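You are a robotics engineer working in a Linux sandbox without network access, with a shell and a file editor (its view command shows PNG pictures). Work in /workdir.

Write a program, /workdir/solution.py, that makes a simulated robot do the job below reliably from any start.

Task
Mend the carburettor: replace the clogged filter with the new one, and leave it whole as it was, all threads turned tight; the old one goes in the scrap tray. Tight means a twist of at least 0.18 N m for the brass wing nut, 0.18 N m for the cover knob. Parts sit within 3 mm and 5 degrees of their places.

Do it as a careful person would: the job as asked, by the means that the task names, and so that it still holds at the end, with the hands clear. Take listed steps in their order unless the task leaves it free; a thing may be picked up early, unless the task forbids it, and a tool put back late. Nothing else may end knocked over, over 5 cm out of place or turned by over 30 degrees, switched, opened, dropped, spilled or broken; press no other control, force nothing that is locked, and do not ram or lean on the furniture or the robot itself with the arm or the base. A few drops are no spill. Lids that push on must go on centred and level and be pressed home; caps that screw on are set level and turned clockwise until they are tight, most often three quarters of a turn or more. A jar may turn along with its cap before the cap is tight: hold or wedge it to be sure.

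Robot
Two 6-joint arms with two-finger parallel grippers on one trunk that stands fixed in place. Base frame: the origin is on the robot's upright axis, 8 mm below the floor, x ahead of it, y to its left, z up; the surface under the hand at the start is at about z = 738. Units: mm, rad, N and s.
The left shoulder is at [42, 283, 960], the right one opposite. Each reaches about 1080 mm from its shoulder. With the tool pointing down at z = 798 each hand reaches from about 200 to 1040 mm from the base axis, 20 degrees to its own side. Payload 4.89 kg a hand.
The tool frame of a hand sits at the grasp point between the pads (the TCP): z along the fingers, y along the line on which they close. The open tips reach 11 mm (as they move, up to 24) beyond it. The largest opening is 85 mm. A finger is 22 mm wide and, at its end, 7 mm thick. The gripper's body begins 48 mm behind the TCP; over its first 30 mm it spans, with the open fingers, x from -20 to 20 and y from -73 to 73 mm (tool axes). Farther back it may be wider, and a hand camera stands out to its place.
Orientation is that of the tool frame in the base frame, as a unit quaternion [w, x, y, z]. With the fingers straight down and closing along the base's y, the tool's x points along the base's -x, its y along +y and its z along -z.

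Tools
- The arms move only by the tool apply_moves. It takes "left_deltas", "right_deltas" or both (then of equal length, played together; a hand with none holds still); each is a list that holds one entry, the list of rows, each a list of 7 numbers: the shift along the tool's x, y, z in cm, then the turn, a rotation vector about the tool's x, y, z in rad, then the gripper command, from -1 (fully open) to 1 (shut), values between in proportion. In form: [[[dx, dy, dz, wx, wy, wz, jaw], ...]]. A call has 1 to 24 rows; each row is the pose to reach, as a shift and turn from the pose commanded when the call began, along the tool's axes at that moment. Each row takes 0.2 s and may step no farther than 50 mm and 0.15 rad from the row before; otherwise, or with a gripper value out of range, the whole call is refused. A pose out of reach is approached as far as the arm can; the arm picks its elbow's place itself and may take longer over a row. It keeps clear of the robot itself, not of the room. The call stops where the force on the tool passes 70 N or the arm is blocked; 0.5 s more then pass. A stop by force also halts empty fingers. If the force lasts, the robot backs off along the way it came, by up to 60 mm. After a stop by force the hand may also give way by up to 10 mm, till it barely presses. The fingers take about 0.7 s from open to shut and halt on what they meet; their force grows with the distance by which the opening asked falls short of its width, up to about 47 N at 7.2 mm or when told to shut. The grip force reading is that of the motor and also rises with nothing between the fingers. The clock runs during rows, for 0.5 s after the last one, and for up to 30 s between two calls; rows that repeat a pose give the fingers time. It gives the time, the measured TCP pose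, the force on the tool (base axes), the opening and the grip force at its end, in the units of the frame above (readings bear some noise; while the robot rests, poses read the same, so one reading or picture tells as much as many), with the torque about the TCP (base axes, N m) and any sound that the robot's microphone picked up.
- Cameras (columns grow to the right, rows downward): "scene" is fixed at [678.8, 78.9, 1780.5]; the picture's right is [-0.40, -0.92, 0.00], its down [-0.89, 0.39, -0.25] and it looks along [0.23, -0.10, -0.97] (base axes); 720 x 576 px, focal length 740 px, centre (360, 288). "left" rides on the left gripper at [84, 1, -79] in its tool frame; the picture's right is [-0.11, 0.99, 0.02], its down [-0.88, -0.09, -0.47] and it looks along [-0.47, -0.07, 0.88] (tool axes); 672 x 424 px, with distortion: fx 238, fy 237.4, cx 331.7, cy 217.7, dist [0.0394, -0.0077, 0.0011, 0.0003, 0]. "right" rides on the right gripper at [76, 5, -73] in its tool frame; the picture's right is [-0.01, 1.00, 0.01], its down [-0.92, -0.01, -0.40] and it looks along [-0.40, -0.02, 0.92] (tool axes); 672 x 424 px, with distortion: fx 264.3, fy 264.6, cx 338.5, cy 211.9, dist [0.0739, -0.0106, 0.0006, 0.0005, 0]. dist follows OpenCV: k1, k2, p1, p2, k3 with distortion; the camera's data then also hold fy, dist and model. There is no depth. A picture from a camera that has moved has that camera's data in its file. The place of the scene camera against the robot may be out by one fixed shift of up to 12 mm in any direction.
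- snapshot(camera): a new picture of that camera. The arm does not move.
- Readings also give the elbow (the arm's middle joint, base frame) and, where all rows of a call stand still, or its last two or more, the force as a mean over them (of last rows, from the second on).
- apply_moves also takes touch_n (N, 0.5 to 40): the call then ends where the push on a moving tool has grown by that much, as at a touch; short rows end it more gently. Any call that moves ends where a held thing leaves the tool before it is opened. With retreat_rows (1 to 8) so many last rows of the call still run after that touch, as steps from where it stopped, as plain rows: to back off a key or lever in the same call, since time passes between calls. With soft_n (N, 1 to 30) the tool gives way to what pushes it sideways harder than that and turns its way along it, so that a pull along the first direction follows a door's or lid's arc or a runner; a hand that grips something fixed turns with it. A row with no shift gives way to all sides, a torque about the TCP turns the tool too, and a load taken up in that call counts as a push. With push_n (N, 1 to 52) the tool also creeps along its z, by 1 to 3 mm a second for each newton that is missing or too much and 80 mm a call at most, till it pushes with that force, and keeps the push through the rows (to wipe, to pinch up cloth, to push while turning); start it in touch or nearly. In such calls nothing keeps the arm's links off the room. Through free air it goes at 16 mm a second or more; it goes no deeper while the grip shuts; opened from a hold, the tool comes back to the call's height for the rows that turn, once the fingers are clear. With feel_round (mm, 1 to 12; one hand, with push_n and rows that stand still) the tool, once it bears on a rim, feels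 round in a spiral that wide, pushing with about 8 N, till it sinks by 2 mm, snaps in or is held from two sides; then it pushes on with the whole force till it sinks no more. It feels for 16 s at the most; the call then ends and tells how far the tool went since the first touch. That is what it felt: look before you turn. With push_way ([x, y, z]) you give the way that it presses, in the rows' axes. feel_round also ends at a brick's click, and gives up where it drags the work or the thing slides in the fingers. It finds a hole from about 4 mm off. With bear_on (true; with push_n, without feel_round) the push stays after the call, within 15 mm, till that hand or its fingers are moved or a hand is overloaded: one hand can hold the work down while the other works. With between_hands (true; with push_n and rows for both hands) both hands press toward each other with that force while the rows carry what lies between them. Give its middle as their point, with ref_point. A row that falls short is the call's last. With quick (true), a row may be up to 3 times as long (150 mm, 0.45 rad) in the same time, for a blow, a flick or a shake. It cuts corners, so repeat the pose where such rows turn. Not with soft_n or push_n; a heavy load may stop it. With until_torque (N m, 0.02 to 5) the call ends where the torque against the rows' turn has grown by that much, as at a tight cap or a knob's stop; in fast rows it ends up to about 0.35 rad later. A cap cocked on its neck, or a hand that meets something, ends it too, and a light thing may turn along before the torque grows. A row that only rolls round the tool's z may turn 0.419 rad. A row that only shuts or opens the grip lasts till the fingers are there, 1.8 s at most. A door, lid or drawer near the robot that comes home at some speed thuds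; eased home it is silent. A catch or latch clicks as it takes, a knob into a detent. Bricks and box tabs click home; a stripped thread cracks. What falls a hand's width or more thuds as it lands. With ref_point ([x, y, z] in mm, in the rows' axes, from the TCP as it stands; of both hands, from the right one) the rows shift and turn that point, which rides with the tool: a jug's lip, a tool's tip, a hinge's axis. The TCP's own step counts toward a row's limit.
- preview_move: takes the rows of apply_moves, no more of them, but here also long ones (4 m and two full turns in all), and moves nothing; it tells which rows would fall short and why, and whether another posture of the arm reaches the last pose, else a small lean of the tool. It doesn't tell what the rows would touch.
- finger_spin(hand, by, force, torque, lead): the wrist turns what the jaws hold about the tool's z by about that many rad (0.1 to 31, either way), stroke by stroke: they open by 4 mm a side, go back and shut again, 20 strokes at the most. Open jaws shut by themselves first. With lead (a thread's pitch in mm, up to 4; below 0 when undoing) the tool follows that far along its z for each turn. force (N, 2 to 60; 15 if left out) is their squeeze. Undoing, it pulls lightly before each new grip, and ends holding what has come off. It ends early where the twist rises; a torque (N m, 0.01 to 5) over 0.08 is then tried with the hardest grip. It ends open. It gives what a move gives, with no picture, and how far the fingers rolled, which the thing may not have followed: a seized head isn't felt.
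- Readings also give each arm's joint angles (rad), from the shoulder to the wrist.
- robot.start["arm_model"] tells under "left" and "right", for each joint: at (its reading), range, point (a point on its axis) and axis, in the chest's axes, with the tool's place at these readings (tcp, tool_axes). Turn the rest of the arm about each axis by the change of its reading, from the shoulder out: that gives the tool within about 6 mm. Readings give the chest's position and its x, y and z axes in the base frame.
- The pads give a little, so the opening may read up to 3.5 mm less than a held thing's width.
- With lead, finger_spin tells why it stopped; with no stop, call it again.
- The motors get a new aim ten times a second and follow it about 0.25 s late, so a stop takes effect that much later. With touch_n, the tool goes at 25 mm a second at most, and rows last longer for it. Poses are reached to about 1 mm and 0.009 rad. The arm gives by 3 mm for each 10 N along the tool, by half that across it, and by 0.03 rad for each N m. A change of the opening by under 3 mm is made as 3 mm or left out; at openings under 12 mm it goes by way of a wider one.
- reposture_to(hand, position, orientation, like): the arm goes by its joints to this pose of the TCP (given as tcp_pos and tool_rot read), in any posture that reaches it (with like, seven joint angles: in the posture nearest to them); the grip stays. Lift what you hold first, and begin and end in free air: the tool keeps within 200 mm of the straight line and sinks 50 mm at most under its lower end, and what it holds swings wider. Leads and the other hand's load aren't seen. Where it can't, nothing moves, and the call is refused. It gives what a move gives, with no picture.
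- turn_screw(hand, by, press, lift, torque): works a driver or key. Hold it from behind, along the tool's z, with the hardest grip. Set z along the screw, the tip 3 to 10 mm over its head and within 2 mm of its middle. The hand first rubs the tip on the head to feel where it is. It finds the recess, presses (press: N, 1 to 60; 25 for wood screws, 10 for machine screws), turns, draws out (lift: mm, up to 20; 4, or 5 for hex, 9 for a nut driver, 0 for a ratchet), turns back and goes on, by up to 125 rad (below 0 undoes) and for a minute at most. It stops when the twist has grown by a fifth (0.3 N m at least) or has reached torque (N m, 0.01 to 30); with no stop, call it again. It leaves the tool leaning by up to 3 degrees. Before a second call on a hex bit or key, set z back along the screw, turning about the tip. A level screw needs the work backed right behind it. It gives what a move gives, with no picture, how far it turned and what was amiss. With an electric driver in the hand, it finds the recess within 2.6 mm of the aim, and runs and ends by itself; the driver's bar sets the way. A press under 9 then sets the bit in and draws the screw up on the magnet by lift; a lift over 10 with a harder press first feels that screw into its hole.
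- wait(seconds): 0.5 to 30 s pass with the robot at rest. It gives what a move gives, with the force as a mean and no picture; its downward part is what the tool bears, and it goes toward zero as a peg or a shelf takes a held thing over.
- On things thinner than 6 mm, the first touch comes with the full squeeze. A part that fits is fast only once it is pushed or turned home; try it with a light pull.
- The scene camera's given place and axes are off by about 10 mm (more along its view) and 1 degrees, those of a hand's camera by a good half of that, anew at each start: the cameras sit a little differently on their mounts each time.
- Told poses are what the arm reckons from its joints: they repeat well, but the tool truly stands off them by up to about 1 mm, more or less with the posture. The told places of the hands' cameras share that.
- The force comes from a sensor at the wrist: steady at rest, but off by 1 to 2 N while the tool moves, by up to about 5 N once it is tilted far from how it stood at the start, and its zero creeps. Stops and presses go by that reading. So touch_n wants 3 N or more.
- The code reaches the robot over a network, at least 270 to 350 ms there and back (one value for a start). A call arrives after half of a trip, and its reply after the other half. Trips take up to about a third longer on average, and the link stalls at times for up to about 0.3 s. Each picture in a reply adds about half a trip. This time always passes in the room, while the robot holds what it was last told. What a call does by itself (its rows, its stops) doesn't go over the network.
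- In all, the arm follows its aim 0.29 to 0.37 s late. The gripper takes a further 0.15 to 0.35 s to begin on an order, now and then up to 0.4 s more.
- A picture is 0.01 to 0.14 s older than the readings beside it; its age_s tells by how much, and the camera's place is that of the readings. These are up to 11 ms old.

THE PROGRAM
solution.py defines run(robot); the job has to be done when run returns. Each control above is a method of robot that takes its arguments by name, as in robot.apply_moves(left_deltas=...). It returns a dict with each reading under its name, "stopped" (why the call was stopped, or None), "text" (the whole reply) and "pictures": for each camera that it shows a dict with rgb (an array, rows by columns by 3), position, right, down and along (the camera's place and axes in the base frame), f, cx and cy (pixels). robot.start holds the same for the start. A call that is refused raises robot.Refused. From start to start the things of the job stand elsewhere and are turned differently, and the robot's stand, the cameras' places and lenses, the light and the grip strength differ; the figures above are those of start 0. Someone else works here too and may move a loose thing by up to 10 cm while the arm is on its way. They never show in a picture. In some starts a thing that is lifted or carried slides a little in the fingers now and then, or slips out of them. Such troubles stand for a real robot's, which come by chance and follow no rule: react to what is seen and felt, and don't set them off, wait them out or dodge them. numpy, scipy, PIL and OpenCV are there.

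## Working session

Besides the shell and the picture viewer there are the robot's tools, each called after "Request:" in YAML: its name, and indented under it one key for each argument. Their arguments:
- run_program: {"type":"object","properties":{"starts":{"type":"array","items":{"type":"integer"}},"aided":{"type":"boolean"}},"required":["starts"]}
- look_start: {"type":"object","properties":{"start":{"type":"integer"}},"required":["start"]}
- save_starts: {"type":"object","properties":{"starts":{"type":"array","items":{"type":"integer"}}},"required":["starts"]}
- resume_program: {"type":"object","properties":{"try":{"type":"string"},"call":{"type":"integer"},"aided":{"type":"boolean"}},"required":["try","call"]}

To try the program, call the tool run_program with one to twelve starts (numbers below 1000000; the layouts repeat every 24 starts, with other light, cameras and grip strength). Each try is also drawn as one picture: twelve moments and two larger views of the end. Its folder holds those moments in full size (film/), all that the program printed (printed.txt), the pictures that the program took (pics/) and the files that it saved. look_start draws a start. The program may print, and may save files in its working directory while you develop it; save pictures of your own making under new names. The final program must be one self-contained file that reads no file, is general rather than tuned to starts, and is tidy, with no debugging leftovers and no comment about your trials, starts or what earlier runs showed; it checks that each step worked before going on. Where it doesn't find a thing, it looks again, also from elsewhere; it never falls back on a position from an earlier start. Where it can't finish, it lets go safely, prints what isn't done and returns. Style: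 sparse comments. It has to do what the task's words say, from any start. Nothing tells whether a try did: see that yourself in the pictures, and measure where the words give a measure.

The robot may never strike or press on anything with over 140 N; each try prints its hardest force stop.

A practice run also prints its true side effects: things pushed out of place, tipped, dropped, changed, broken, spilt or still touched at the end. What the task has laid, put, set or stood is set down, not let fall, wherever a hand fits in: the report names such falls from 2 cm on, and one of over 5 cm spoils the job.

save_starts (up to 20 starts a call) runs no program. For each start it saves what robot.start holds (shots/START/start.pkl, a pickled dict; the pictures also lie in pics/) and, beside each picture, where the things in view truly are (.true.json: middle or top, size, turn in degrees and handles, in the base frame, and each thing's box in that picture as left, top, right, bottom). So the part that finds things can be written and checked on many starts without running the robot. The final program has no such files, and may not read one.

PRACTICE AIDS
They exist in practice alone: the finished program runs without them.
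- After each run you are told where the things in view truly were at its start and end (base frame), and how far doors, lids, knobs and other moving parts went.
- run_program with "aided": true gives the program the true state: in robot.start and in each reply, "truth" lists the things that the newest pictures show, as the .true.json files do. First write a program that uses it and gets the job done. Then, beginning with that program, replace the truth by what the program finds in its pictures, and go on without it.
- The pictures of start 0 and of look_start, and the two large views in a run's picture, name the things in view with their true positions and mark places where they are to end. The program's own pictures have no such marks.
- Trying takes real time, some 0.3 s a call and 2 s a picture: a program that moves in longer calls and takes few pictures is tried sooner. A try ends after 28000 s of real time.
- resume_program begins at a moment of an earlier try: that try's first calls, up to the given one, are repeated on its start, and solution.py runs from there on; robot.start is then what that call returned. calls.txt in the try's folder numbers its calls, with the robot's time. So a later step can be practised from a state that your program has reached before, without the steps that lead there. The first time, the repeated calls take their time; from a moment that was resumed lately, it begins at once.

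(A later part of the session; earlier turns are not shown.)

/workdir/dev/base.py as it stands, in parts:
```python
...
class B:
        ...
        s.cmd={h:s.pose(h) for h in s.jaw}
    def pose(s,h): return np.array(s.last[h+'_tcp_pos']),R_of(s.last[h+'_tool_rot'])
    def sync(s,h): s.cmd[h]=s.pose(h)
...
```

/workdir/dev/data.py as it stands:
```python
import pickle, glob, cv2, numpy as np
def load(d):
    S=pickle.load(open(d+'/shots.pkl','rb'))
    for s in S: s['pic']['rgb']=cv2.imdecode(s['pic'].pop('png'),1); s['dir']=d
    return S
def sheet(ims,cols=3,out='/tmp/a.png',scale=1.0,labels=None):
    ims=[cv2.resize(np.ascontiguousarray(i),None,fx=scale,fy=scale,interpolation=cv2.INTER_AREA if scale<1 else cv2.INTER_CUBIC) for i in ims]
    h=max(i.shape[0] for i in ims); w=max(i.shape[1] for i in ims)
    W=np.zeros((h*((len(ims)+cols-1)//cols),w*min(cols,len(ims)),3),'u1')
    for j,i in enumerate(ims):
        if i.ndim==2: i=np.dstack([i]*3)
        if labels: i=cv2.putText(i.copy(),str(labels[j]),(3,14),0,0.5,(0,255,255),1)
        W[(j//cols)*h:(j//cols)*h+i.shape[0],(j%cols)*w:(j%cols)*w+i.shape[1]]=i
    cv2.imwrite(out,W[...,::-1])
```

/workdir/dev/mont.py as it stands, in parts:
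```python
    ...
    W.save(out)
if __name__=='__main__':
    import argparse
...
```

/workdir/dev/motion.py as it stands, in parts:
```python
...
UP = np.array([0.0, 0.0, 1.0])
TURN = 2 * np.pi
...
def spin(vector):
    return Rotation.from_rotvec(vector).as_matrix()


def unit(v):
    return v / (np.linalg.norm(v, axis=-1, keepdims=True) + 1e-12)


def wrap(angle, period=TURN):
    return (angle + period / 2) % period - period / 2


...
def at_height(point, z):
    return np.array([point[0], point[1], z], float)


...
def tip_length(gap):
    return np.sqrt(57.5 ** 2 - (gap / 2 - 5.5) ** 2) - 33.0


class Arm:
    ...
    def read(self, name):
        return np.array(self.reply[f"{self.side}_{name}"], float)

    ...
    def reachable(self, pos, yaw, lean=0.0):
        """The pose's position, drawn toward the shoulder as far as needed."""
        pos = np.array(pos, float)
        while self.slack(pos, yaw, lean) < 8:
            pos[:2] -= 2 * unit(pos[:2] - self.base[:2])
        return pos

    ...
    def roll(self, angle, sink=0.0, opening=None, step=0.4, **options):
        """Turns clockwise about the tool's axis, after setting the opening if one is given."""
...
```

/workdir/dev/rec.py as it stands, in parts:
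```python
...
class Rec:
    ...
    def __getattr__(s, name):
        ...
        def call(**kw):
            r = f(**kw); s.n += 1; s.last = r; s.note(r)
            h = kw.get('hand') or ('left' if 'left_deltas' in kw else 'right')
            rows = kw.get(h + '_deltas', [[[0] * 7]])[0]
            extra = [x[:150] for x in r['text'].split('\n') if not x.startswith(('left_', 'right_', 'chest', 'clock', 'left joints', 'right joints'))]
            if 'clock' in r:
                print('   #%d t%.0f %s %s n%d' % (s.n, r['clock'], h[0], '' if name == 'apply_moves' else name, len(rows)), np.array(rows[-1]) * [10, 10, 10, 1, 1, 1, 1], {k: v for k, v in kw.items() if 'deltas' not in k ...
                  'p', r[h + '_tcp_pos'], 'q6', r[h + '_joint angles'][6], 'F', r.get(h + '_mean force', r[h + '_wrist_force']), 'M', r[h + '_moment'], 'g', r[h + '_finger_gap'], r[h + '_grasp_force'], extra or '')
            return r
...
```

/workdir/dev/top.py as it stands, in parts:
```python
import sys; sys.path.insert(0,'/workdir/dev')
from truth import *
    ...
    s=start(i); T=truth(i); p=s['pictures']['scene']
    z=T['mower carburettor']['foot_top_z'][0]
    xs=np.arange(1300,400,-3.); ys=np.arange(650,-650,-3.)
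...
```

View /tmp/a.png

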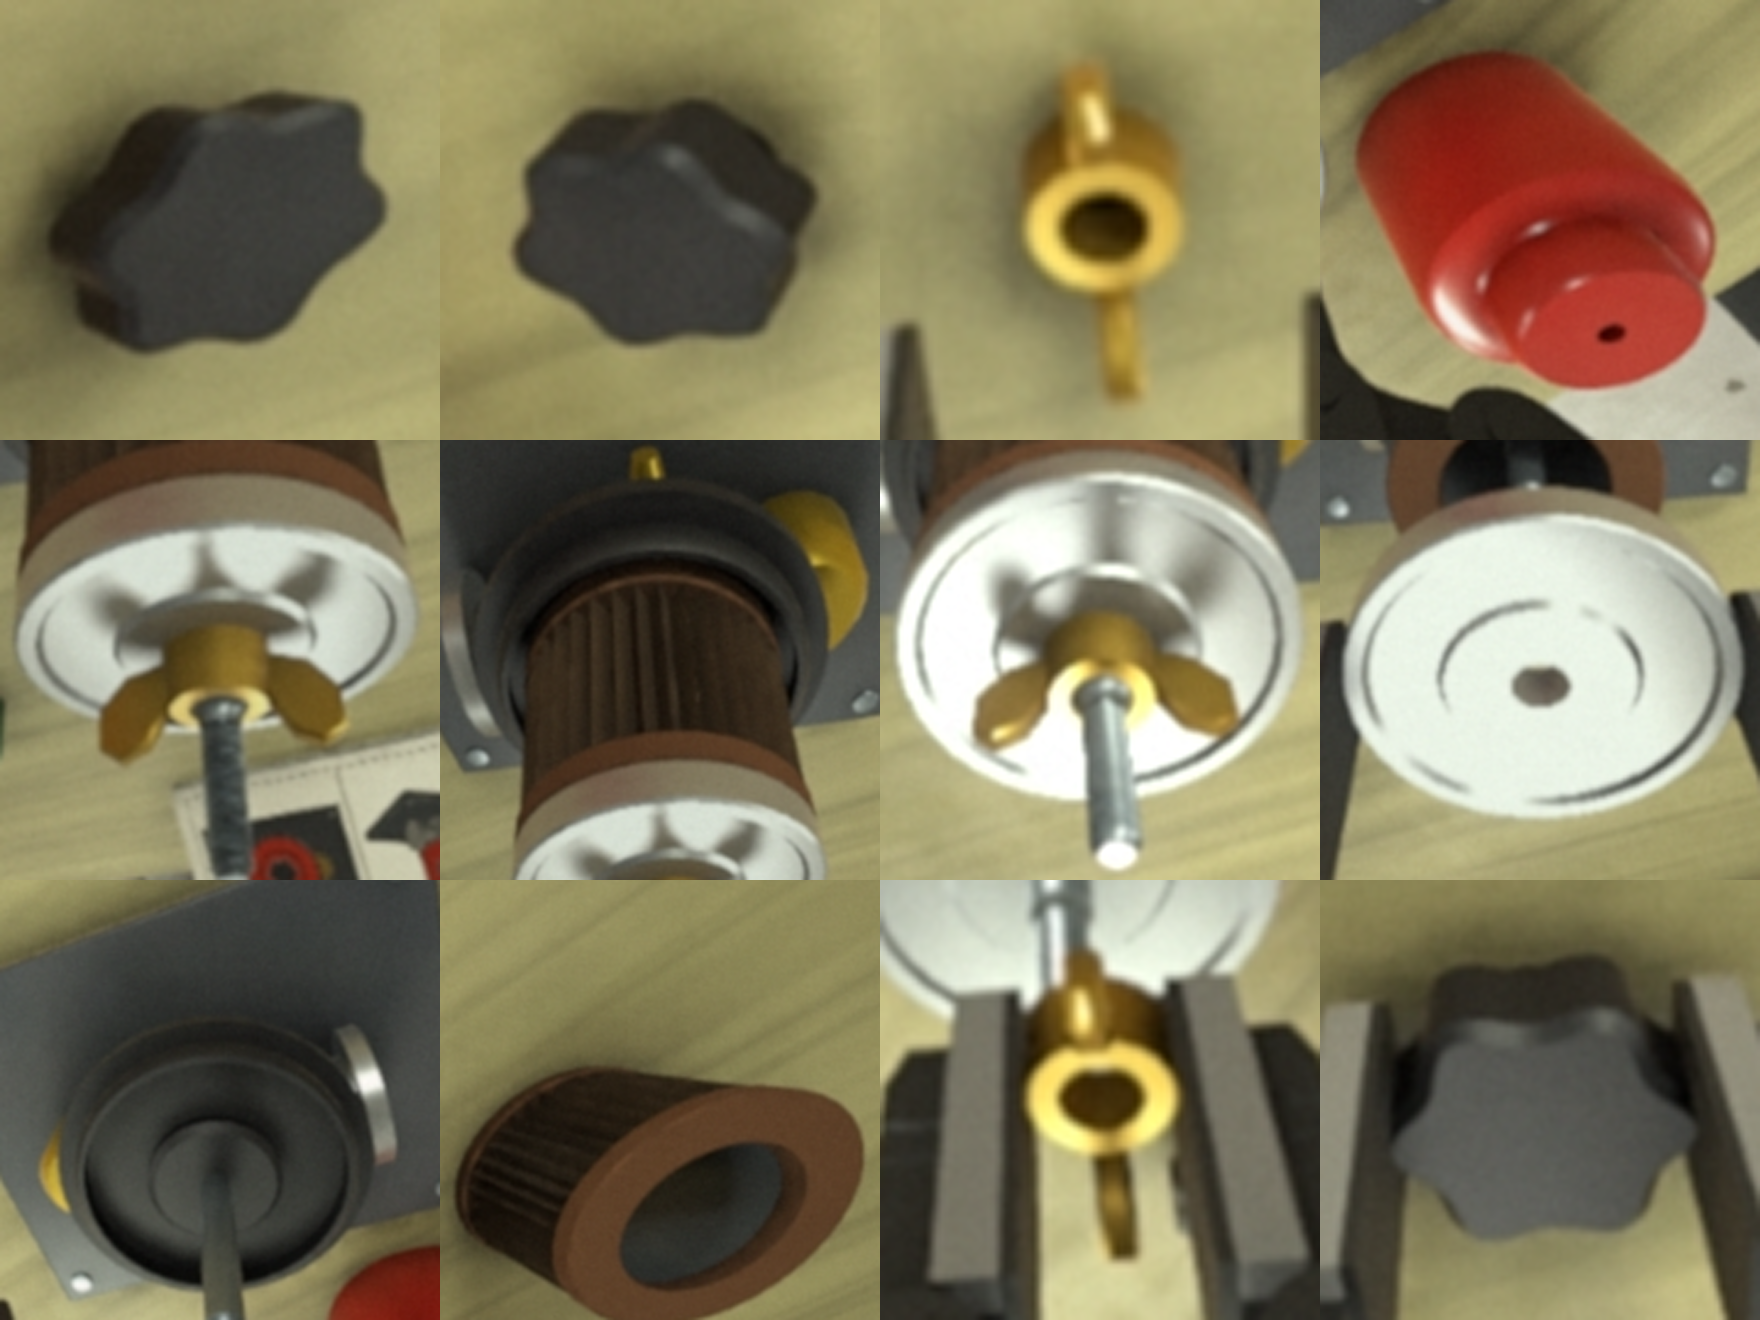

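```bash
cd /workdir && cat > dev/sight.py <<'EOF'


class Solid:
    """A profile of (radius, height) corners swept round the z axis along an outline."""

    def __init__(self, profile, bore=0.0, outline=np.ones_like, count=72, rot=np.eye(3), shift=(0, 0, 0), creases=True):
        self.profile, self.bore, self.outline = np.array(profile, float), bore, outline
        self.rot, self.shift = rot, np.array(shift, float)
        corners = np.array([(bore, profile[0][1]), *profile, (bore, profile[-1][1])], float)
        pitch = max(1.2, TURN * self.profile[:, 0].max() / count)
        loop = np.vstack([np.linspace(a, b, int(np.hypot(*(b - a)) / pitch) + 1, endpoint=False)
                          for a, b in zip(corners, np.roll(corners, -1, 0))])
        angle = np.arange(count) * TURN / count
        radius = np.maximum(loop[:, :1], 0.01) * outline(angle)
        mesh = np.dstack([radius * np.cos(angle), radius * np.sin(angle), loop[:, 1:] + 0 * angle]) @ rot.T + shift
        ring, rib = np.roll(mesh, -1, 1) - mesh, np.roll(mesh, -1, 0) - mesh
        face = unit(np.cross(ring + np.roll(ring, -1, 0), rib))
        real = np.concatenate([radius, radius]) > 0.1
        self.points = np.concatenate([mesh + ring / 2, mesh + rib / 2])[real]
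        self.ways = unit(np.concatenate([ring, rib])[real])
        self.faces = np.stack([np.concatenate([face, face])[real],
                               np.concatenate([np.roll(face, 1, 0), np.roll(face, 1, 1)])[real]])
        self.sharp = creases & (np.sum(self.faces[0] * self.faces[1], -1) < 0.5)

    def contains(self, points):
        x, y, z = np.moveaxis((points - self.shift) @ self.rot, -1, 0)
        radii, heights = self.profile.T
        inside = (z > heights[0] + 0.2) & (z < heights[-1] - 0.2)
        x, y, z = x[inside], y[inside], z[inside]
        radius = np.hypot(x, y) / self.outline(np.arctan2(y, x))
        inside[inside] = (radius > self.bore * 1.04) & (radius < np.interp(z, heights, radii) - 0.3)
        return inside

    def edges(self, eye):
        """Points, directions and outward ways of the edges that face the eye, and which lie on the outline."""
        front = np.sum(self.faces * (eye - self.points), -1) > 0
        limb = front[0] != front[1]
        seen = limb | (self.sharp & front[0])
        return self.points[seen], self.ways[seen], self.faces.sum(0)[seen], limb[seen]


def oblong(aspect, power=60):
    return lambda a: (np.abs(np.cos(a)) ** power + np.abs(np.sin(a) / aspect) ** power) ** (-1 / power)


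class Thing:
    """A shape at a place; pos is the middle of its foot."""

    def __init__(self, name, pos, rot=np.eye(3), scale=1.0):
        self.name, self.pos, self.rot, self.scale = name, np.array(pos, float), rot, scale
        self.solids = SHAPES[name]

    def moved(self, shift=0.0, turn=(0, 0, 0), growth=0.0):
        """Shifted, and turned about the middle of its top."""
        rot, scale = spin(turn) @ self.rot, self.scale * (1 + growth)
        return Thing(self.name, self.top + shift - rot[:, 2] * self.height * (1 + growth), rot, scale)

    def outward(self, points):
        return (points * self.scale) @ self.rot.T + self.pos

    def inward(self, points):
        return (points - self.pos) @ self.rot / self.scale

    @property
    def height(self):
        return self.solids[0].profile[-1, 1] * self.scale

    @property
    def radius(self):
        return self.solids[0].profile[:, 0].max() * self.scale

    @property
    def top(self):
        return self.pos + self.rot[:, 2] * self.height

    @property
    def yaw(self):
        return np.arctan2(self.rot[1, 0], self.rot[0, 0])

    @property
    def tilt(self):
        return np.arccos(np.clip(self.rot[2, 2], -1, 1))


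class View:
    """A picture with the camera that took it."""

    def __init__(self, picture, fix=np.zeros(6), hand=None):
        self.rgb = cv2.GaussianBlur(np.asarray(picture["rgb"], np.float32), (0, 0), 0.7)
        self.told_eye = np.array(picture["position"], float)
        self.told_axes = np.array([picture[axis] for axis in ("right", "down", "along")], float)
        self.focal = np.array([picture["f"], picture.get("fy", picture["f"])], float)
        self.centre = np.array([picture["cx"], picture["cy"]], float) - PIXEL
        self.dist = np.array(picture.get("dist", np.zeros(5)), float)
        self.adjust(fix)
        self.clear = np.zeros(self.rgb.shape[:2], np.uint8)
        self.clear[3:-3, 3:-3] = 1
        if hand is not None:
            self.mask_fingers(*hand)

    def adjust(self, fix):
        self.eye = self.told_eye + fix[:3] @ self.told_axes
        self.axes = spin(fix[3:]) @ self.told_axes

    def bend(self, flat):
        k1, k2, p1, p2, k3 = self.dist
        x, y = flat[..., 0], flat[..., 1]
        r2 = np.minimum(x * x + y * y, 3.5)
        gain = 1 + r2 * (k1 + r2 * (k2 + r2 * k3))
        return np.stack([x * gain + 2 * p1 * x * y + p2 * (r2 + 2 * x * x),
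                         y * gain + 2 * p2 * x * y + p1 * (r2 + 2 * y * y)], -1)

    def project(self, points):
        local = (points - self.eye) @ self.axes.T
        flat = np.clip(local[..., :2] / np.maximum(local[..., 2:], 1.0), -8, 8)
        return self.bend(flat) * self.focal + self.centre

    def on_level(self, pixels, z):
        """Where the pixels' rays meet the height z."""
        flat = bent = (np.asarray(pixels) - self.centre) / self.focal
        for _ in range(8):
            flat = flat + bent - self.bend(flat)
        ray = flat @ self.axes[:2] + self.axes[2]
        return self.eye + ray * (z - self.eye[2]) / np.minimum(ray[..., 2:], -1e-3)

    def mask_fingers(self, pos, rot, gap, margin):
        tip = tip_length(gap)
        for side in (-1, 1):
            levels = [(tip + margin, 11, 0, 8), (tip - 38, 11, 0, 24), (tip - 42, 19, 0, 40), (-70, 20, 0, 45)]
            rings = [[(x * (half + margin), side * (gap / 2 + y), z) for x in (-1, 1)
                      for y in (inner - margin, outer + margin)] for z, half, inner, outer in levels]
            for lower, upper in zip(rings, rings[1:]):
                pixels = self.project(np.array(lower + upper) @ rot.T + pos)
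                cv2.fillConvexPoly(self.clear, cv2.convexHull(pixels.round().astype(np.int32)), 0)

    def edges(self, thing, others=()):
        """The thing's edge points in sight: in its own axes, as pixels, their normals, and if on its outline."""
        local, ways, outs, limb = map(np.concatenate, zip(*(s.edges(thing.inward(self.eye)) for s in thing.solids)))
        points = thing.outward(local)
        pixels = self.project(points)
        normals = unit(self.project(thing.outward(local + 0.1 * ways)) - pixels)[:, ::-1] * [1, -1]
        normals *= np.sign(np.sum(normals * (self.project(thing.outward(local + 0.1 * outs)) - pixels), 1))[:, None]
        steps = np.concatenate([np.arange(1.5, 20, 1.5), np.arange(20, 190, 4.0)])
        rays = points[:, None] + unit(self.eye - points)[:, None] * steps[:, None]
        seen = sample(self.clear, pixels[None])[0] > 0
        for body in (thing, *(other.moved(1.0 * UP, growth=0.04) for other in others if other is not thing)):
            for solid in body.solids:
                seen[seen] = ~solid.contains(body.inward(rays[seen])).any(1)
        return local[seen], pixels[seen], normals[seen], limb[seen]

    def seek(self, pixels, normals, reach, image=None):
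        """Offset along each normal to the best edge, and its strength; a given image has to fall outward."""
        offsets = np.arange(-reach - 1, reach + 1.1, 0.5)
        strip = sample(self.rgb if image is None else image, pixels[:, None] + normals[:, None] * offsets[:, None])
        slope = strip[:, :-2] - strip[:, 2:]
        slope = np.linalg.norm(slope, axis=-1) if image is None else np.maximum(slope, 0) * 60
        left, middle, right = slope[:, :-2], slope[:, 1:-1], slope[:, 2:]
        peaks = middle * ((middle >= left) & (middle > right))
        best = np.argmax(peaks * np.exp(-(offsets[2:-2] / reach) ** 2), 1)
        pick = np.arange(len(best)), best
        fine = (left - right)[pick] / np.minimum((left - 2 * middle + right)[pick], -1e-6) / 4
        return offsets[2:-2][best] + np.clip(fine, -0.5, 0.5), peaks[pick]


def sample(image, pixels):
    if not pixels.size:
        return np.zeros(pixels.shape[:2] + image.shape[2:])
    return cv2.remap(image, pixels.astype(np.float32), None, cv2.INTER_LINEAR)


def ramp(value, low, high):
    return np.clip((value - low) / (high - low), 0, 1).astype(np.float32)


def fit(views, build, spread, reaches, start=None, images=None):
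    """Fits the edges of the things that build(values) sets up; spread is how far the values may stray from 0.

    Gives the values and, per view and thing, the share of its edge points that were met and their number."""
    spread = np.array(spread, float)
    values = np.zeros(len(spread)) if start is None else np.array(start, float)
    free = np.flatnonzero(spread)
    for reach in reaches:
        things, marks = build(values), []
        for k, view in enumerate(views):
            for n, thing in enumerate(things):
                local, pixels, normals, limb = view.edges(thing, [*things, *getattr(view, "blockers", ())])
                offset, strength = view.seek(pixels, normals, reach, images and images[k])
                weight = ramp(strength, 2.5, 9.0) * (limb if images else 1)
                marks.append((view, n, local, pixels + normals * offset[:, None], normals, weight))

        def misses(trial):
            placed = build(trial)
            return np.concatenate([np.sum((view.project(placed[n].outward(local)) - goal) * normals, 1)
                                   for view, n, local, goal, normals, _ in marks])

        weights, noise = np.concatenate([mark[-1] for mark in marks]), reach / 4
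        miss = misses(values)
        slopes = np.stack([(misses(values + 1e-3 * spread * (np.arange(len(spread)) == k)) - miss) * 1e3 for k in free], 1)
        change = np.zeros(len(free))
        for softness in (3, 2, 1, 1):
            trust = weights / (1 + ((miss + slopes @ change) / (noise * softness)) ** 2) ** 2 / (2 * noise) ** 2
            change = -np.linalg.solve(slopes.T * trust @ slopes + np.eye(len(free)),
                                      slopes.T @ (trust * miss) + values[free] / spread[free])
        values[free] += change * spread[free]
    met = (np.abs(misses(values)) < 0.8) * weights
    fit.last = misses(values), weights, marks
    parts = np.split(met, np.cumsum([len(mark[-1]) for mark in marks])[:-1])
    counts = np.reshape([len(part) for part in parts], (len(views), -1))
    return values, np.reshape([part.sum() for part in parts], counts.shape) / np.maximum(counts, 1), counts


def edge_match(view, thing, shifts=np.zeros((1, 3)), others=(), span=1.0):
    """How well the picture's edges follow the thing's, for each shift of it."""
    local, _, normals, _ = view.edges(thing, others)
    if len(local) < 8:
        return np.zeros(len(shifts))
    pixels = view.project(thing.outward(local) + shifts[:, None])
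    step = sample(view.rgb, pixels + span * normals) - sample(view.rgb, pixels - span * normals)
    return np.mean(np.tanh(np.linalg.norm(step, axis=-1) / 50) * sample(view.clear, pixels), 1)
EOF
cat > dev/shapes.py <<'EOF'

PIXEL = 0.5
def make_shapes(d):
    arc = np.linspace(0, np.pi / 2, 5)
    return {
    "base": [Solid([(d['bx'], 0), (d['bx'], d['bt'])], outline=oblong(d['by'] / d['bx']), count=160, creases=False)],
    "cover": [Solid([(d['c0'], d['cz0']), *zip(d['cr'] - d['cq'] * (1 - np.cos(arc)), d['cz'] + d['cp'] * np.sin(arc)),
                     (d['nr'], d['cz'] + d['cp'] + 0.5), (d['nr'], 83)], bore=3.3, creases=False)],
    "knob": [Solid([(9, 0), (9, d['kz']), (d['kr'], d['kz']), (d['kr'], d['kc']), (d['kr'] - 1, 18.7)], count=96, creases=False,
                   outline=lambda a: 1 - d['ka'] * (1 - np.cos(6 * a)) - d['kb'] * (1 - np.cos(12 * a)))],
    }
D = dict(bx=77.5, by=62, bt=4, c0=40, cz0=0, cr=40, cq=8, cz=56, cp=8, nr=24, kz=9, kr=16.5, kc=17.5, ka=0.08, kb=0.0, seat=52.0)
SHAPES = make_shapes(D)
EOF
cat > dev/cal0.py <<'EOF'
import sys; sys.path.insert(0,'/workdir/dev')
from data import *
for f in ('motion','sight','shapes'): exec(open(f'/workdir/dev/{f}.py').read())
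np.set_printoptions(suppress=True,precision=2,linewidth=200)
def mkview(s,fix=np.zeros(6),margin=8):
    st=s['state'];h=s['cam']
    hand=None if h=='scene' else (np.array(st[h+'_tcp_pos']),Rotation.from_quat(np.roll(st[h+'_tool_rot'],-1)).as_matrix(),st[h+'_finger_gap'],margin)
    return View(s['pic'],fix,hand)
def redness(v):
    r,g,b=np.moveaxis(v.rgb,-1,0); return ramp(r/(np.maximum(g,b)+8),1.7,2.3)
def draw(v,things,z=3,half=100,mask=True):
    c=v.project((things[0].pos+things[-1].top)/2).round().astype(int); o=c-half
    im=v.rgb.copy()
    if mask: im[...,2]+=50*(v.clear==0)
    im=cv2.warpAffine(im,np.array([[z,0,-o[0]*z],[0,z,-o[1]*z]],float),(int(2*half*z),)*2,flags=cv2.INTER_CUBIC).clip(0,255).astype('u1')
    for t in things:
        for p in v.edges(t,things)[1]: cv2.circle(im,tuple(((p-o)*z*16).astype(int).tolist()),16,(0,255,255),-1,cv2.LINE_AA,4)
    return im
def assembly(views,foot,x):
    for v in views: v.adjust(x[:6])
    s=0.97+x[10]; top=foot+x[6:9]+UP*140; p=top-UP*144*s
    return [Thing('base',p,spin(UP*x[9]),s),Thing('cover',p+UP*D['seat']*s,scale=s),Thing('knob',p+UP*(135*s+x[12]),spin(UP*x[11]),s)]
SP=[4,4,4,.008,.008,.008,30,30,15,9,.05,9,1.5]
def calibrate(views,foot):
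    B=lambda x: assembly(views,foot,x)
    x,q,n=fit(views,lambda x:B(x)[1:2],SP,[40,25,12,6],images=[redness(v) for v in views])
    for k,j,ang,reaches in ((9,0,np.arange(0,np.pi,.05),[6,3]),(11,2,np.arange(0,np.pi/3,.1),[3,2,1.5])):
        sc=[]
        for a in ang:
            x[k]=a; T=B(x); sc.append(sum(edge_match(v,T[j],others=T[1:2] if j==0 else (),span=2.5)[0] for v in views[::3]))
        x[k]=ang[np.argmax(sc)]
        x,q,n=fit(views,lambda x:B(x)[:j+2],SP,reaches,x)
    return x,q,n,B(x)
if __name__=='__main__':
    import time
    out={};ims=[]
    for d in sorted(glob.glob('runs/01[89]*')):
        S=load(d); c=S[0]['T']['mower carburettor']; kn=S[0]['T']['cover knob']; foot=at_height(c['centre'],c['foot_top_z'][0])
        views=[mkview(s) for s in S if s['tag']=='cal']; t=time.time()
        f0=foot+np.random.uniform(-8,8,3)
        x,q,n,T=calibrate(views,f0)
        m,w,_=fit.last
        h=S[13]['cam']
        print(d[5:],'fix',x[:3],x[3:6]*1000,'err',T[0].pos-foot,'top %.1f touch %.1f'%(T[2].top[2]-kn['foot_top_z'][1],S[13]['state'][h+'_tcp_pos'][2]-T[2].top[2]),'s %.3f %.3f'%(T[0].scale,c['size'][0]/155),'yaw %.1f'%wrap(np.degrees(T[0].yaw)-c['yaw'],180),q.mean(0),'mad %.2f'%np.median(np.abs(m[w>.5])),'%.1fs'%(time.time()-t))
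        out[d]=(f0,x)
        if d[-2:] in('21','17'): ims+=[draw(views[k],T,2.6,110) for k in (0,3,8)]
    pickle.dump(out,open('/tmp/cal.pkl','wb')); sheet(ims,3)
EOF
python dev/cal0.py
```

```text
018_start1 fix [-1.95 -1.74 -1.18] [7.32 4.4  3.55] err [-0.16  0.11  1.61] top 1.8 touch 22.5 s 0.915 0.910 yaw -0.2 [0.55 0.66 0.47] mad 0.51 0.8s
019_start15 fix [0.34 0.97 2.16] [-18.55  -5.47  -4.34] err [ 0.11  0.45 -2.94] top -0.8 touch 25.0 s 1.028 1.013 yaw -3.0 [0.26 0.8  0.39] mad 0.46 0.8s
019_start16 fix [-3.01 -3.32 -0.94] [4.14 7.23 0.85] err [ 0.5  -1.23  3.73] top 1.1 touch 23.4 s 0.948 0.961 yaw 0.2 [0.57 0.74 0.39] mad 0.47 0.8s
019_start17 fix [ 6.38 -1.88 -2.06] [-0.58  6.78  6.08] err [ 0.29 -0.34  2.17] top 0.4 touch 23.0 s 0.889 0.897 yaw -0.1 [0.54 0.77 0.34] mad 0.46 0.8s
019_start18 fix [1.46 5.39 1.36] [10.91 -1.21  6.84] err [ 0.22 -0.33  3.27] top 2.1 touch 21.8 s 0.944 0.955 yaw 0.0 [0.51 0.71 0.37] mad 0.48 0.9s
019_start19 fix [-0.91  0.84 -2.71] [ 0.15 -9.41 -3.33] err [-0.55  0.01  0.84] top 0.6 touch 23.0 s 0.951 0.955 yaw -0.2 [0.57 0.74 0.49] mad 0.42 0.8s
019_start2 fix [ 1.73 -8.59  0.94] [-0.59 15.38  0.76] err [-0.16 -0.46 -0.28] top 0.6 touch 22.9 s 0.937 0.935 yaw -0.4 [0.53 0.74 0.43] mad 0.49 0.8s
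019_start20 fix [-2.62  2.07  2.  ] [-0.48  1.88  2.25] err [-0.41  0.66  4.17] top -0.4 touch 24.7 s 0.968 0.981 yaw 0.2 [0.56 0.68 0.35] mad 0.46 0.9s
019_start21 fix [ 1.69 -2.27  1.45] [-11.34 -17.67  -4.8 ] err [-0.39  0.61  0.95] top 0.5 touch 23.3 s 0.983 0.987 yaw -0.2 [0.54 0.65 0.45] mad 0.48 0.8s
019_start4 fix [-1.    7.47  7.78] [ 4.58  1.4  -9.81] err [0.1  0.71 2.43] top 2.3 touch 21.7 s 0.910 0.910 yaw -0.5 [0.45 0.75 0.4 ] mad 0.51 0.8s
019_start7 fix [-4.64  0.7   7.98] [-6.33  6.2   1.35] err [-0.12 -1.22  1.62] top 1.4 touch 22.8 s 0.987 0.987 yaw -0.7 [0.54 0.71 0.43] mad 0.45 0.8s
019_start8 fix [-1.48  4.3   0.91] [-14.62  -4.19   2.04] err [ 0.08 -0.93  0.54] top 0.4 touch 24.1 s 1.004 1.006 yaw 3.5 [0.3  0.79 0.4 ] mad 0.46 0.8s
019_start9 fix [ 0.05 -0.46 -1.4 ] [ 1.35  2.9  11.33] err [-0.16  0.25  2.63] top 1.9 touch 22.5 s 0.953 0.961 yaw 0.6 [0.55 0.7  0.44] mad 0.43 0.8s
```

View /tmp/a.png

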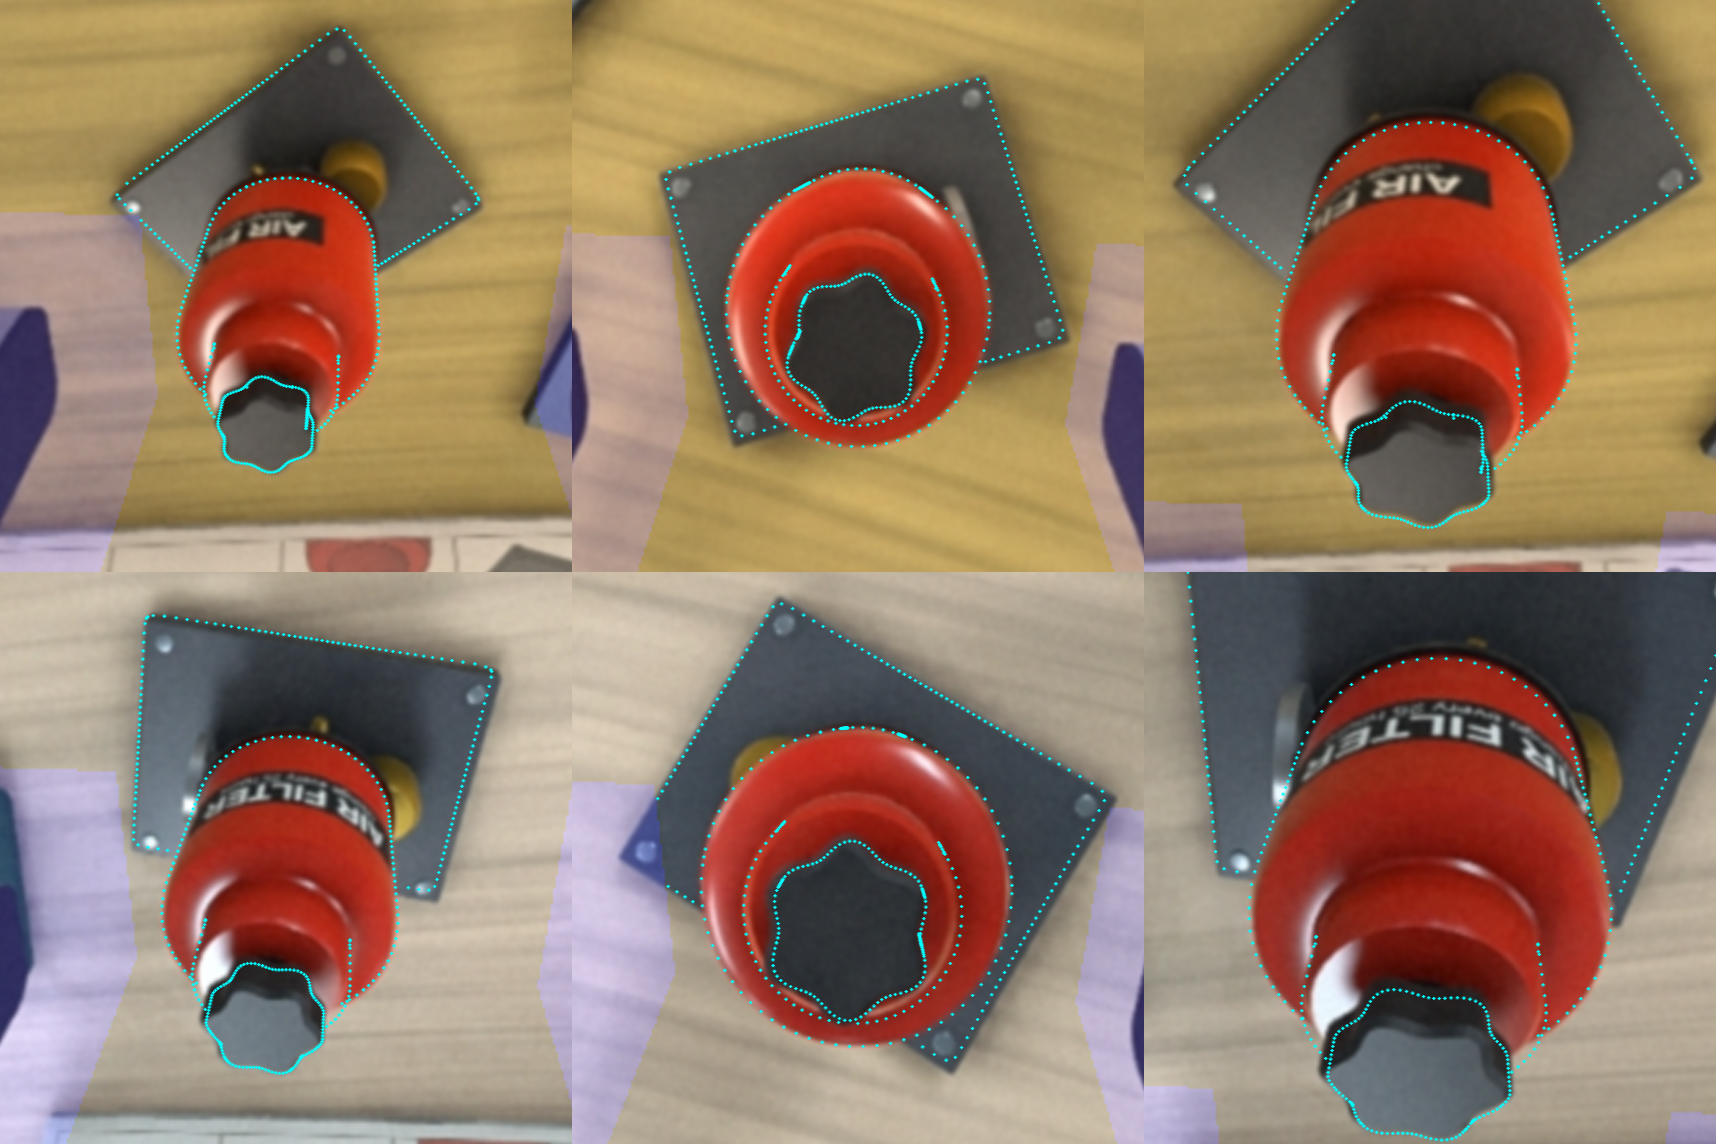

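```bash
cd /workdir && cat > dev/tune.py <<'EOF'
from scipy.spatial import cKDTree
def tune(problems, keys, iters=4, reaches=(3,2), prior=3.0):
    """problems: [views, build, spread, x]; adjusts D[keys]."""
    global SHAPES
    for it in range(iters):
        H=np.zeros((len(keys),)*2); g=np.zeros(len(keys)); mads=[];qs=[]
        base=make_shapes(D); alt=[make_shapes({**D,k:D[k]+0.3*u}) for k,u in keys.items()]
        for P in problems:
            SHAPES=base
            views,build,spread,x=P; spread=np.array(spread,float)
            x,q,n=fit(views,build,spread,reaches,x); P[3]=x; qs.append((q*n).sum(0)/np.maximum(1,n.sum(0)))
            miss,w,marks=fit.last
            def misses(t):
                T=build(t); return np.concatenate([np.sum((v.project(T[n].outward(l))-goal)*nm,1) for v,n,l,goal,nm,_ in marks])
            free=np.flatnonzero(spread)
            A=np.stack([(misses(x+1e-3*spread*(np.arange(len(x))==k))-miss)*1e3 for k in free],1)
            T=build(x); px=[v.project(T[n].outward(l)) for v,n,l,*_ in marks]
            cols=[]
            for (k,u),sh in zip(keys.items(),alt):
                SHAPES=sh; D[k]+=0.3*u; T=build(x); D[k]-=0.3*u; col=[]
                for (v,n,l,goal,nm,_),p in zip(marks,px):
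                    if not len(l): continue
                    l2=np.concatenate([s.edges(T[n].inward(v.eye))[0] for s in T[n].solids])
                    j=cKDTree(l2).query(l)[1]
                    dd=np.sum((v.project(T[n].outward(l2[j]))-p)*nm,1)
                    col.append(np.where(np.abs(dd)<1.6,dd,0)/0.3)
                cols.append(np.concatenate(col))
            Bm=np.stack(cols,1); tr=w/(1+(miss/0.8)**2)**2
            AA=A.T*tr@A+np.eye(len(free)); AB=A.T*tr@Bm
            H+=Bm.T*tr@Bm-AB.T@np.linalg.solve(AA,AB); g+=Bm.T@(tr*miss)-AB.T@np.linalg.solve(AA,A.T@(tr*miss)+x[free]/spread[free])
            mads.append(np.median(np.abs(miss[w>.5])))
        st=-np.linalg.solve(H+np.eye(len(keys))*prior,g)
        print(it,'mad %.3f'%np.nanmean(mads),np.mean(qs,0) if len({len(q) for q in qs})==1 else '')
        for (k,u),d in zip(keys.items(),st): D[k]+=np.clip(d,-1.5,1.5)*u
    SHAPES=make_shapes(D)
    print({k:round(float(D[k]),3) for k in keys})
EOF
cat > /tmp/t.py <<'EOF'
__name__='x'
exec(open('dev/cal0.py').read()); exec(open('dev/tune.py').read())
D.update(ox=0,oy=0,px=0,py=0,ff=0)
def assembly2(views,foot,s0,yaw,x):
    for v in views:
        v.adjust(x[:6]); v.centre=v.c0+[D['px'],D['py']]+x[13:15]; v.focal=v.f0*(1+x[15])
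    s=s0+x[10]; p=foot+x[6:9]; R=spin(UP*(yaw+x[9]))
    return [Thing('base',p+R@[D['ox'],D['oy'],0],R,s),Thing('cover',p+UP*D['seat']*s,scale=s),Thing('knob',p+UP*(135*s+x[12]),spin(UP*x[11]),s)]
cal=pickle.load(open('/tmp/cal.pkl','rb')); P=[]
for d,(f0,x) in cal.items():
    S=load(d); c=S[0]['T']['mower carburettor']; foot=at_height(c['centre'],c['foot_top_z'][0])
    views=[mkview(s,x[:6],2) for s in S if s['tag']=='cal']
    for v in views: v.c0=v.centre.copy(); v.f0=v.focal.copy()
    x=np.r_[x,0,0,0]; x[6:11]=0
    P.append([views,lambda x,a=(views,foot,sum(c['size'])/425,np.radians(c['yaw'])):assembly2(*a,x),[4,4,4,.008,.008,.008,3,3,.1,.1,.0005,9,1.5,0,0,0],x])
keys=dict(bx=1,by=1,bt=1,c0=1,cz0=1,cr=1,cq=1,cz=1,cp=1,nr=1,kz=1,kr=1,ka=.03,kb=.03,ox=1,oy=1,px=1,py=1)
tune(P,keys,6)
for p in P:
    p[2][13:]=[3,3,.02]; x,q,n=fit(*p[:3],[2,2,1.5],p[3]); m,w,_=fit.last; print(x[:3],x[6:9],x[12],x[13:15],x[15]*100,q.mean(0),np.median(np.abs(m[w>.5])).round(2))
EOF
time python /tmp/t.py
```

```text
0 mad 0.611 [0.5  0.68 0.42]
1 mad 0.506 [0.57 0.72 0.69]
2 mad 0.352 [0.73 0.78 0.88]
3 mad 0.305 [0.83 0.81 0.92]
4 mad 0.269 [0.9  0.84 0.92]
5 mad 0.257 [0.91 0.85 0.92]
{'bx': 77.576, 'by': 61.845, 'bt': 11.211, 'c0': 39.552, 'cz0': -0.289, 'cr': 39.525, 'cq': 5.646, 'cz': 56.096, 'cp': 9.271, 'nr': 23.817, 'kz': 8.231, 'kr': 17.376, 'ka': 0.081, 'kb': 0.002, 'ox': 0.205, 'oy': 0.019, 'px': -0.157, 'py': 0.527}
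[-3.8  -2.77  0.36] [-0.2   0.21  0.11] 0.03292454755453526 [-1.4  -0.13] -0.09946453919153914 [0.89 0.87 0.9 ] 0.25
[ 0.1  -1.61  4.52] [0.08 0.49 0.1 ] -0.23762812042861967 [1.45 0.39] -0.06108114523595698 [0.94 0.87 0.92] 0.23
[-3.89 -3.03 -1.42] [ 0.36 -1.09  0.06] 1.0816291209645656 [-0.14 -0.05] 0.19944097786646692 [0.91 0.87 0.91] 0.27
[ 5.92 -0.46 -1.61] [ 0.25 -0.31 -0.05] -0.29902978830629545 [-0.52  0.15] -0.5177290012392604 [0.91 0.85 0.93] 0.25
[0.5  5.56 1.91] [ 0.26 -0.17 -0.07] 0.7857990842406468 [-0.91  0.19] -0.06801604389471644 [0.88 0.85 0.91] 0.27
[ 1.06  1.16 -1.08] [-0.61  0.02 -0.09] -0.6413414641175308 [1.15 0.64] -0.6939186810250317 [0.92 0.86 0.92] 0.22
[ 0.74 -8.36  1.78] [-0.1  -0.27 -0.12] -0.26936407407514856 [0.53 0.22] -0.48469412686440383 [0.92 0.85 0.93] 0.24
[-0.77  2.43  3.01] [-0.41  0.61 -0.08] 1.5293446228976728 [0.53 0.51] -0.479894094633726 [0.84 0.83 0.93] 0.26
[ 3.47 -0.91  1.99] [-0.29  0.66 -0.08] -0.17063799370322022 [0.53 1.46] 0.0679028461117038 [0.9  0.86 0.92] 0.25
[-2.32  6.74  9.01] [0.16 0.76 0.03] 0.08572770666945506 [0.41 0.36] 0.11455233731680016 [0.92 0.88 0.92] 0.22
[-6.15  0.52  8.71] [-0.03 -1.11 -0.04] 0.4468501008817147 [-0.26 -0.47] 0.1982951514081119 [0.89 0.86 0.92] 0.24
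[-1.58  1.7   0.01] [ 0.12 -0.83  0.06] 1.7968015043356442 [0.5  1.09] 0.47895647367484545 [0.91 0.9  0.95] 0.23
[-2.03 -0.57 -1.28] [-0.11  0.39  0.  ] -0.04947544697723174 [-0.39  0.65] -0.016726991886668197 [0.95 0.85 0.91] 0.25
real	0m48.382s
user	0m55.411s
sys	0m0.513s
```

```bash
cd /workdir && python - <<'EOF'
import re
s=open('dev/shapes.py').read()
s=re.sub(r"D = dict\(.*\)","D = dict(bx=77.6, by=61.9, bt=11.3, c0=39.55, cz0=-0.3, cr=39.55, cq=5.6, cz=56.1, cp=9.3, nr=23.8, kz=8.2, kr=17.38, kc=17.5, ka=0.081, kb=0.0, seat=52.0)",s).replace('PIXEL = 0.5','PIXEL = 0.3')
open('dev/shapes.py','w').write(s)
s=open('dev/sight.py').read()
s=s.replace("fix=np.zeros(6)","fix=np.zeros(9)")
s=s.replace('''        self.focal = np.array([picture["f"], picture.get("fy", picture["f"])], float)
        self.centre = np.array([picture["cx"], picture["cy"]], float) - PIXEL''','''        self.told_focal = np.array([picture["f"], picture.get("fy", picture["f"])], float)
        self.told_centre = np.array([picture["cx"], picture["cy"]], float) - 0.5''')
s=s.replace('''        self.axes = spin(fix[3:]) @ self.told_axes
''','''        self.axes = spin(fix[3:6]) @ self.told_axes
        self.centre = self.told_centre + fix[6:8]
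        self.focal = self.told_focal * (1 + fix[8])
''')
open('dev/sight.py','w').write(s)
s=open('dev/cal0.py').read()
s=s.replace("fix=np.zeros(6),margin=8","fix=np.zeros(9),margin=6").replace("v.adjust(x[:6])","v.adjust(np.r_[x[:6],x[13:16]])").replace("9,.05,9,1.5]","9,.05,9,1.5,1,1,.005]")
s=s.replace("        out[d]=(f0,x)\n","""        out[d]=(f0,x)
        E=[]
        for v in views:
            v.blockers=T
            E.append([fit([v],lambda y:[T[j].moved([y[0],y[1],0],UP*y[2])],[3,3,.05],[2,1.5])[0][:2] if not setattr(v,'blockers',[t for t in T if t is not T[j]] if j==0 else []) else 0 for j in (0,2)])
        E=np.array(E); print('    base',np.hypot(*E[:,0].T),'knob',np.hypot(*E[:,1].T))
""")
open('dev/cal0.py','w').write(s)
EOF
python dev/cal0.py
```

```text
018_start1 fix [-3.57 -2.78  0.77] [11.44 -1.47 -2.64] err [-0.22  0.2   1.32] top 0.6 touch 23.7 s 0.907 0.910 yaw -0.1 [0.87 0.86 0.91] mad 0.25 0.9s
    base [0.67 0.63 0.36 0.19 0.22 0.14 0.41 0.46 0.95] knob [0.19 0.11 0.16 0.13 0.2  0.19 0.06 0.23 0.3 ]
019_start15 fix [ 0.1  -1.58  4.08] [ 1.07 -7.2  -4.45] err [0.06 0.44 0.01] top 0.0 touch 24.2 s 1.018 1.013 yaw 0.0 [0.94 0.87 0.93] mad 0.22 0.9s
    base [0.56 0.36 0.07 0.22 0.16 0.32 0.28 0.23 1.22] knob [0.27 0.19 0.14 0.11 0.15 0.04 0.29 0.08 0.12]
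019_start16 fix [-3.55 -2.86  0.27] [ 1.6   4.08 -7.95] err [ 0.3  -1.06  2.95] top 0.3 touch 24.2 s 0.948 0.961 yaw -0.1 [0.86 0.88 0.92] mad 0.28 0.9s
    base [0.56 0.74 0.05 0.25 0.16 0.56 0.73 1.06 0.99] knob [0.21 0.04 0.25 0.2  0.25 0.19 0.22 0.22 0.31]
019_start17 fix [ 6.06 -0.7  -1.72] [-6.02  6.3   2.83] err [ 0.28 -0.33 -0.14] top -0.5 touch 23.9 s 0.897 0.897 yaw -0.1 [0.92 0.85 0.92] mad 0.25 0.9s
    base [0.43 0.45 0.34 0.22 0.66 0.16 0.11 0.46 0.36] knob [0.17 0.14 0.13 0.03 0.23 0.13 0.19 0.16 0.33]
019_start18 fix [0.73 5.4  2.61] [ 9.15 -2.85 -0.46] err [ 0.27 -0.19  0.62] top 0.0 touch 23.9 s 0.947 0.955 yaw -0.2 [0.83 0.85 0.91] mad 0.29 0.9s
    base [1.02 0.29 0.5  0.29 0.41 0.19 0.56 0.6  0.89] knob [0.12 0.15 0.23 0.24 0.18 0.1  0.17 0.08 0.29]
019_start19 fix [ 1.08  0.86 -1.92] [ 3.07 -0.31  2.49] err [-0.56 -0.01 -1.67] top -0.9 touch 24.5 s 0.957 0.955 yaw -0.2 [0.92 0.87 0.9 ] mad 0.22 0.9s
    base [0.55 0.23 0.48 0.29 0.23 0.22 0.42 0.12 0.42] knob [0.33 0.2  0.29 0.12 0.05 0.15 0.11 0.13 0.32]
019_start2 fix [ 0.79 -8.91  1.65] [ 3.08 12.06 -3.29] err [-0.04 -0.31 -0.94] top -0.2 touch 23.7 s 0.935 0.935 yaw -0.3 [0.91 0.86 0.92] mad 0.24 0.9s
    base [0.42 0.59 0.67 0.16 0.62 0.3  0.23 0.52 0.48] knob [0.23 0.06 0.09 0.06 0.18 0.09 0.29 0.11 0.03]
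019_start20 fix [-0.7   2.28  3.28] [-3.08  9.06  5.1 ] err [-0.43  0.57  0.1 ] top -0.0 touch 24.3 s 0.977 0.981 yaw 0.2 [0.83 0.84 0.93] mad 0.26 0.9s
    base [0.4  0.35 0.53 0.16 0.6  0.25 0.26 0.72 0.8 ] knob [0.1  0.2  0.13 0.08 0.24 0.09 0.19 0.14 0.17]
019_start21 fix [ 3.59 -1.28  2.73] [-10.25  -5.59   7.47] err [-0.28  0.63  0.19] top -0.2 touch 24.0 s 0.981 0.987 yaw -0.1 [0.91 0.87 0.94] mad 0.23 0.9s
    base [0.36 0.3  0.18 0.16 0.11 0.15 0.28 0.41 0.16] knob [0.16 0.22 0.07 0.23 0.11 0.13 0.03 0.15 0.11]
019_start4 fix [-2.28  6.91  9.62] [  9.91  -5.9  -12.91] err [0.13 0.72 1.39] top 0.4 touch 23.6 s 0.904 0.910 yaw -0.3 [0.93 0.89 0.92] mad 0.22 0.9s
    base [0.53 0.12 0.26 0.17 0.27 0.12 0.49 0.28 1.1 ] knob [0.25 0.09 0.06 0.28 0.21 0.03 0.18 0.09 0.1 ]
019_start7 fix [-6.07  0.37  9.24] [-5.25 -0.67 -2.29] err [-0.01 -1.12  0.14] top -0.3 touch 24.5 s 0.983 0.987 yaw -0.6 [0.86 0.86 0.93] mad 0.26 0.9s
    base [1.3  0.39 0.62 0.01 0.58 0.17 0.55 0.44 0.93] knob [0.14 0.06 0.1  0.27 0.07 0.14 0.09 0.11 0.18]
019_start8 fix [-1.45  1.56  1.54] [ 3.98 -4.29 -1.97] err [ 0.09 -0.82  2.93] top 1.2 touch 23.3 s 0.995 1.006 yaw 0.2 [0.91 0.9  0.95] mad 0.23 0.9s
    base [0.22 0.49 0.21 0.14 0.11 0.37 0.49 0.44 1.01] knob [0.23 0.14 0.06 0.36 0.24 0.04 0.09 0.04 0.28]
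019_start9 fix [-1.93 -0.6  -0.81] [ 4.3  -6.76  4.84] err [-0.13  0.37  1.07] top 0.6 touch 23.8 s 0.954 0.961 yaw 0.4 [0.95 0.85 0.91] mad 0.25 0.9s
    base [0.43 0.19 0.29 0.08 0.28 0.17 0.4  0.29 0.37] knob [0.26 0.14 0.22 0.25 0.28 0.16 0.14 0.04 0.14]
```

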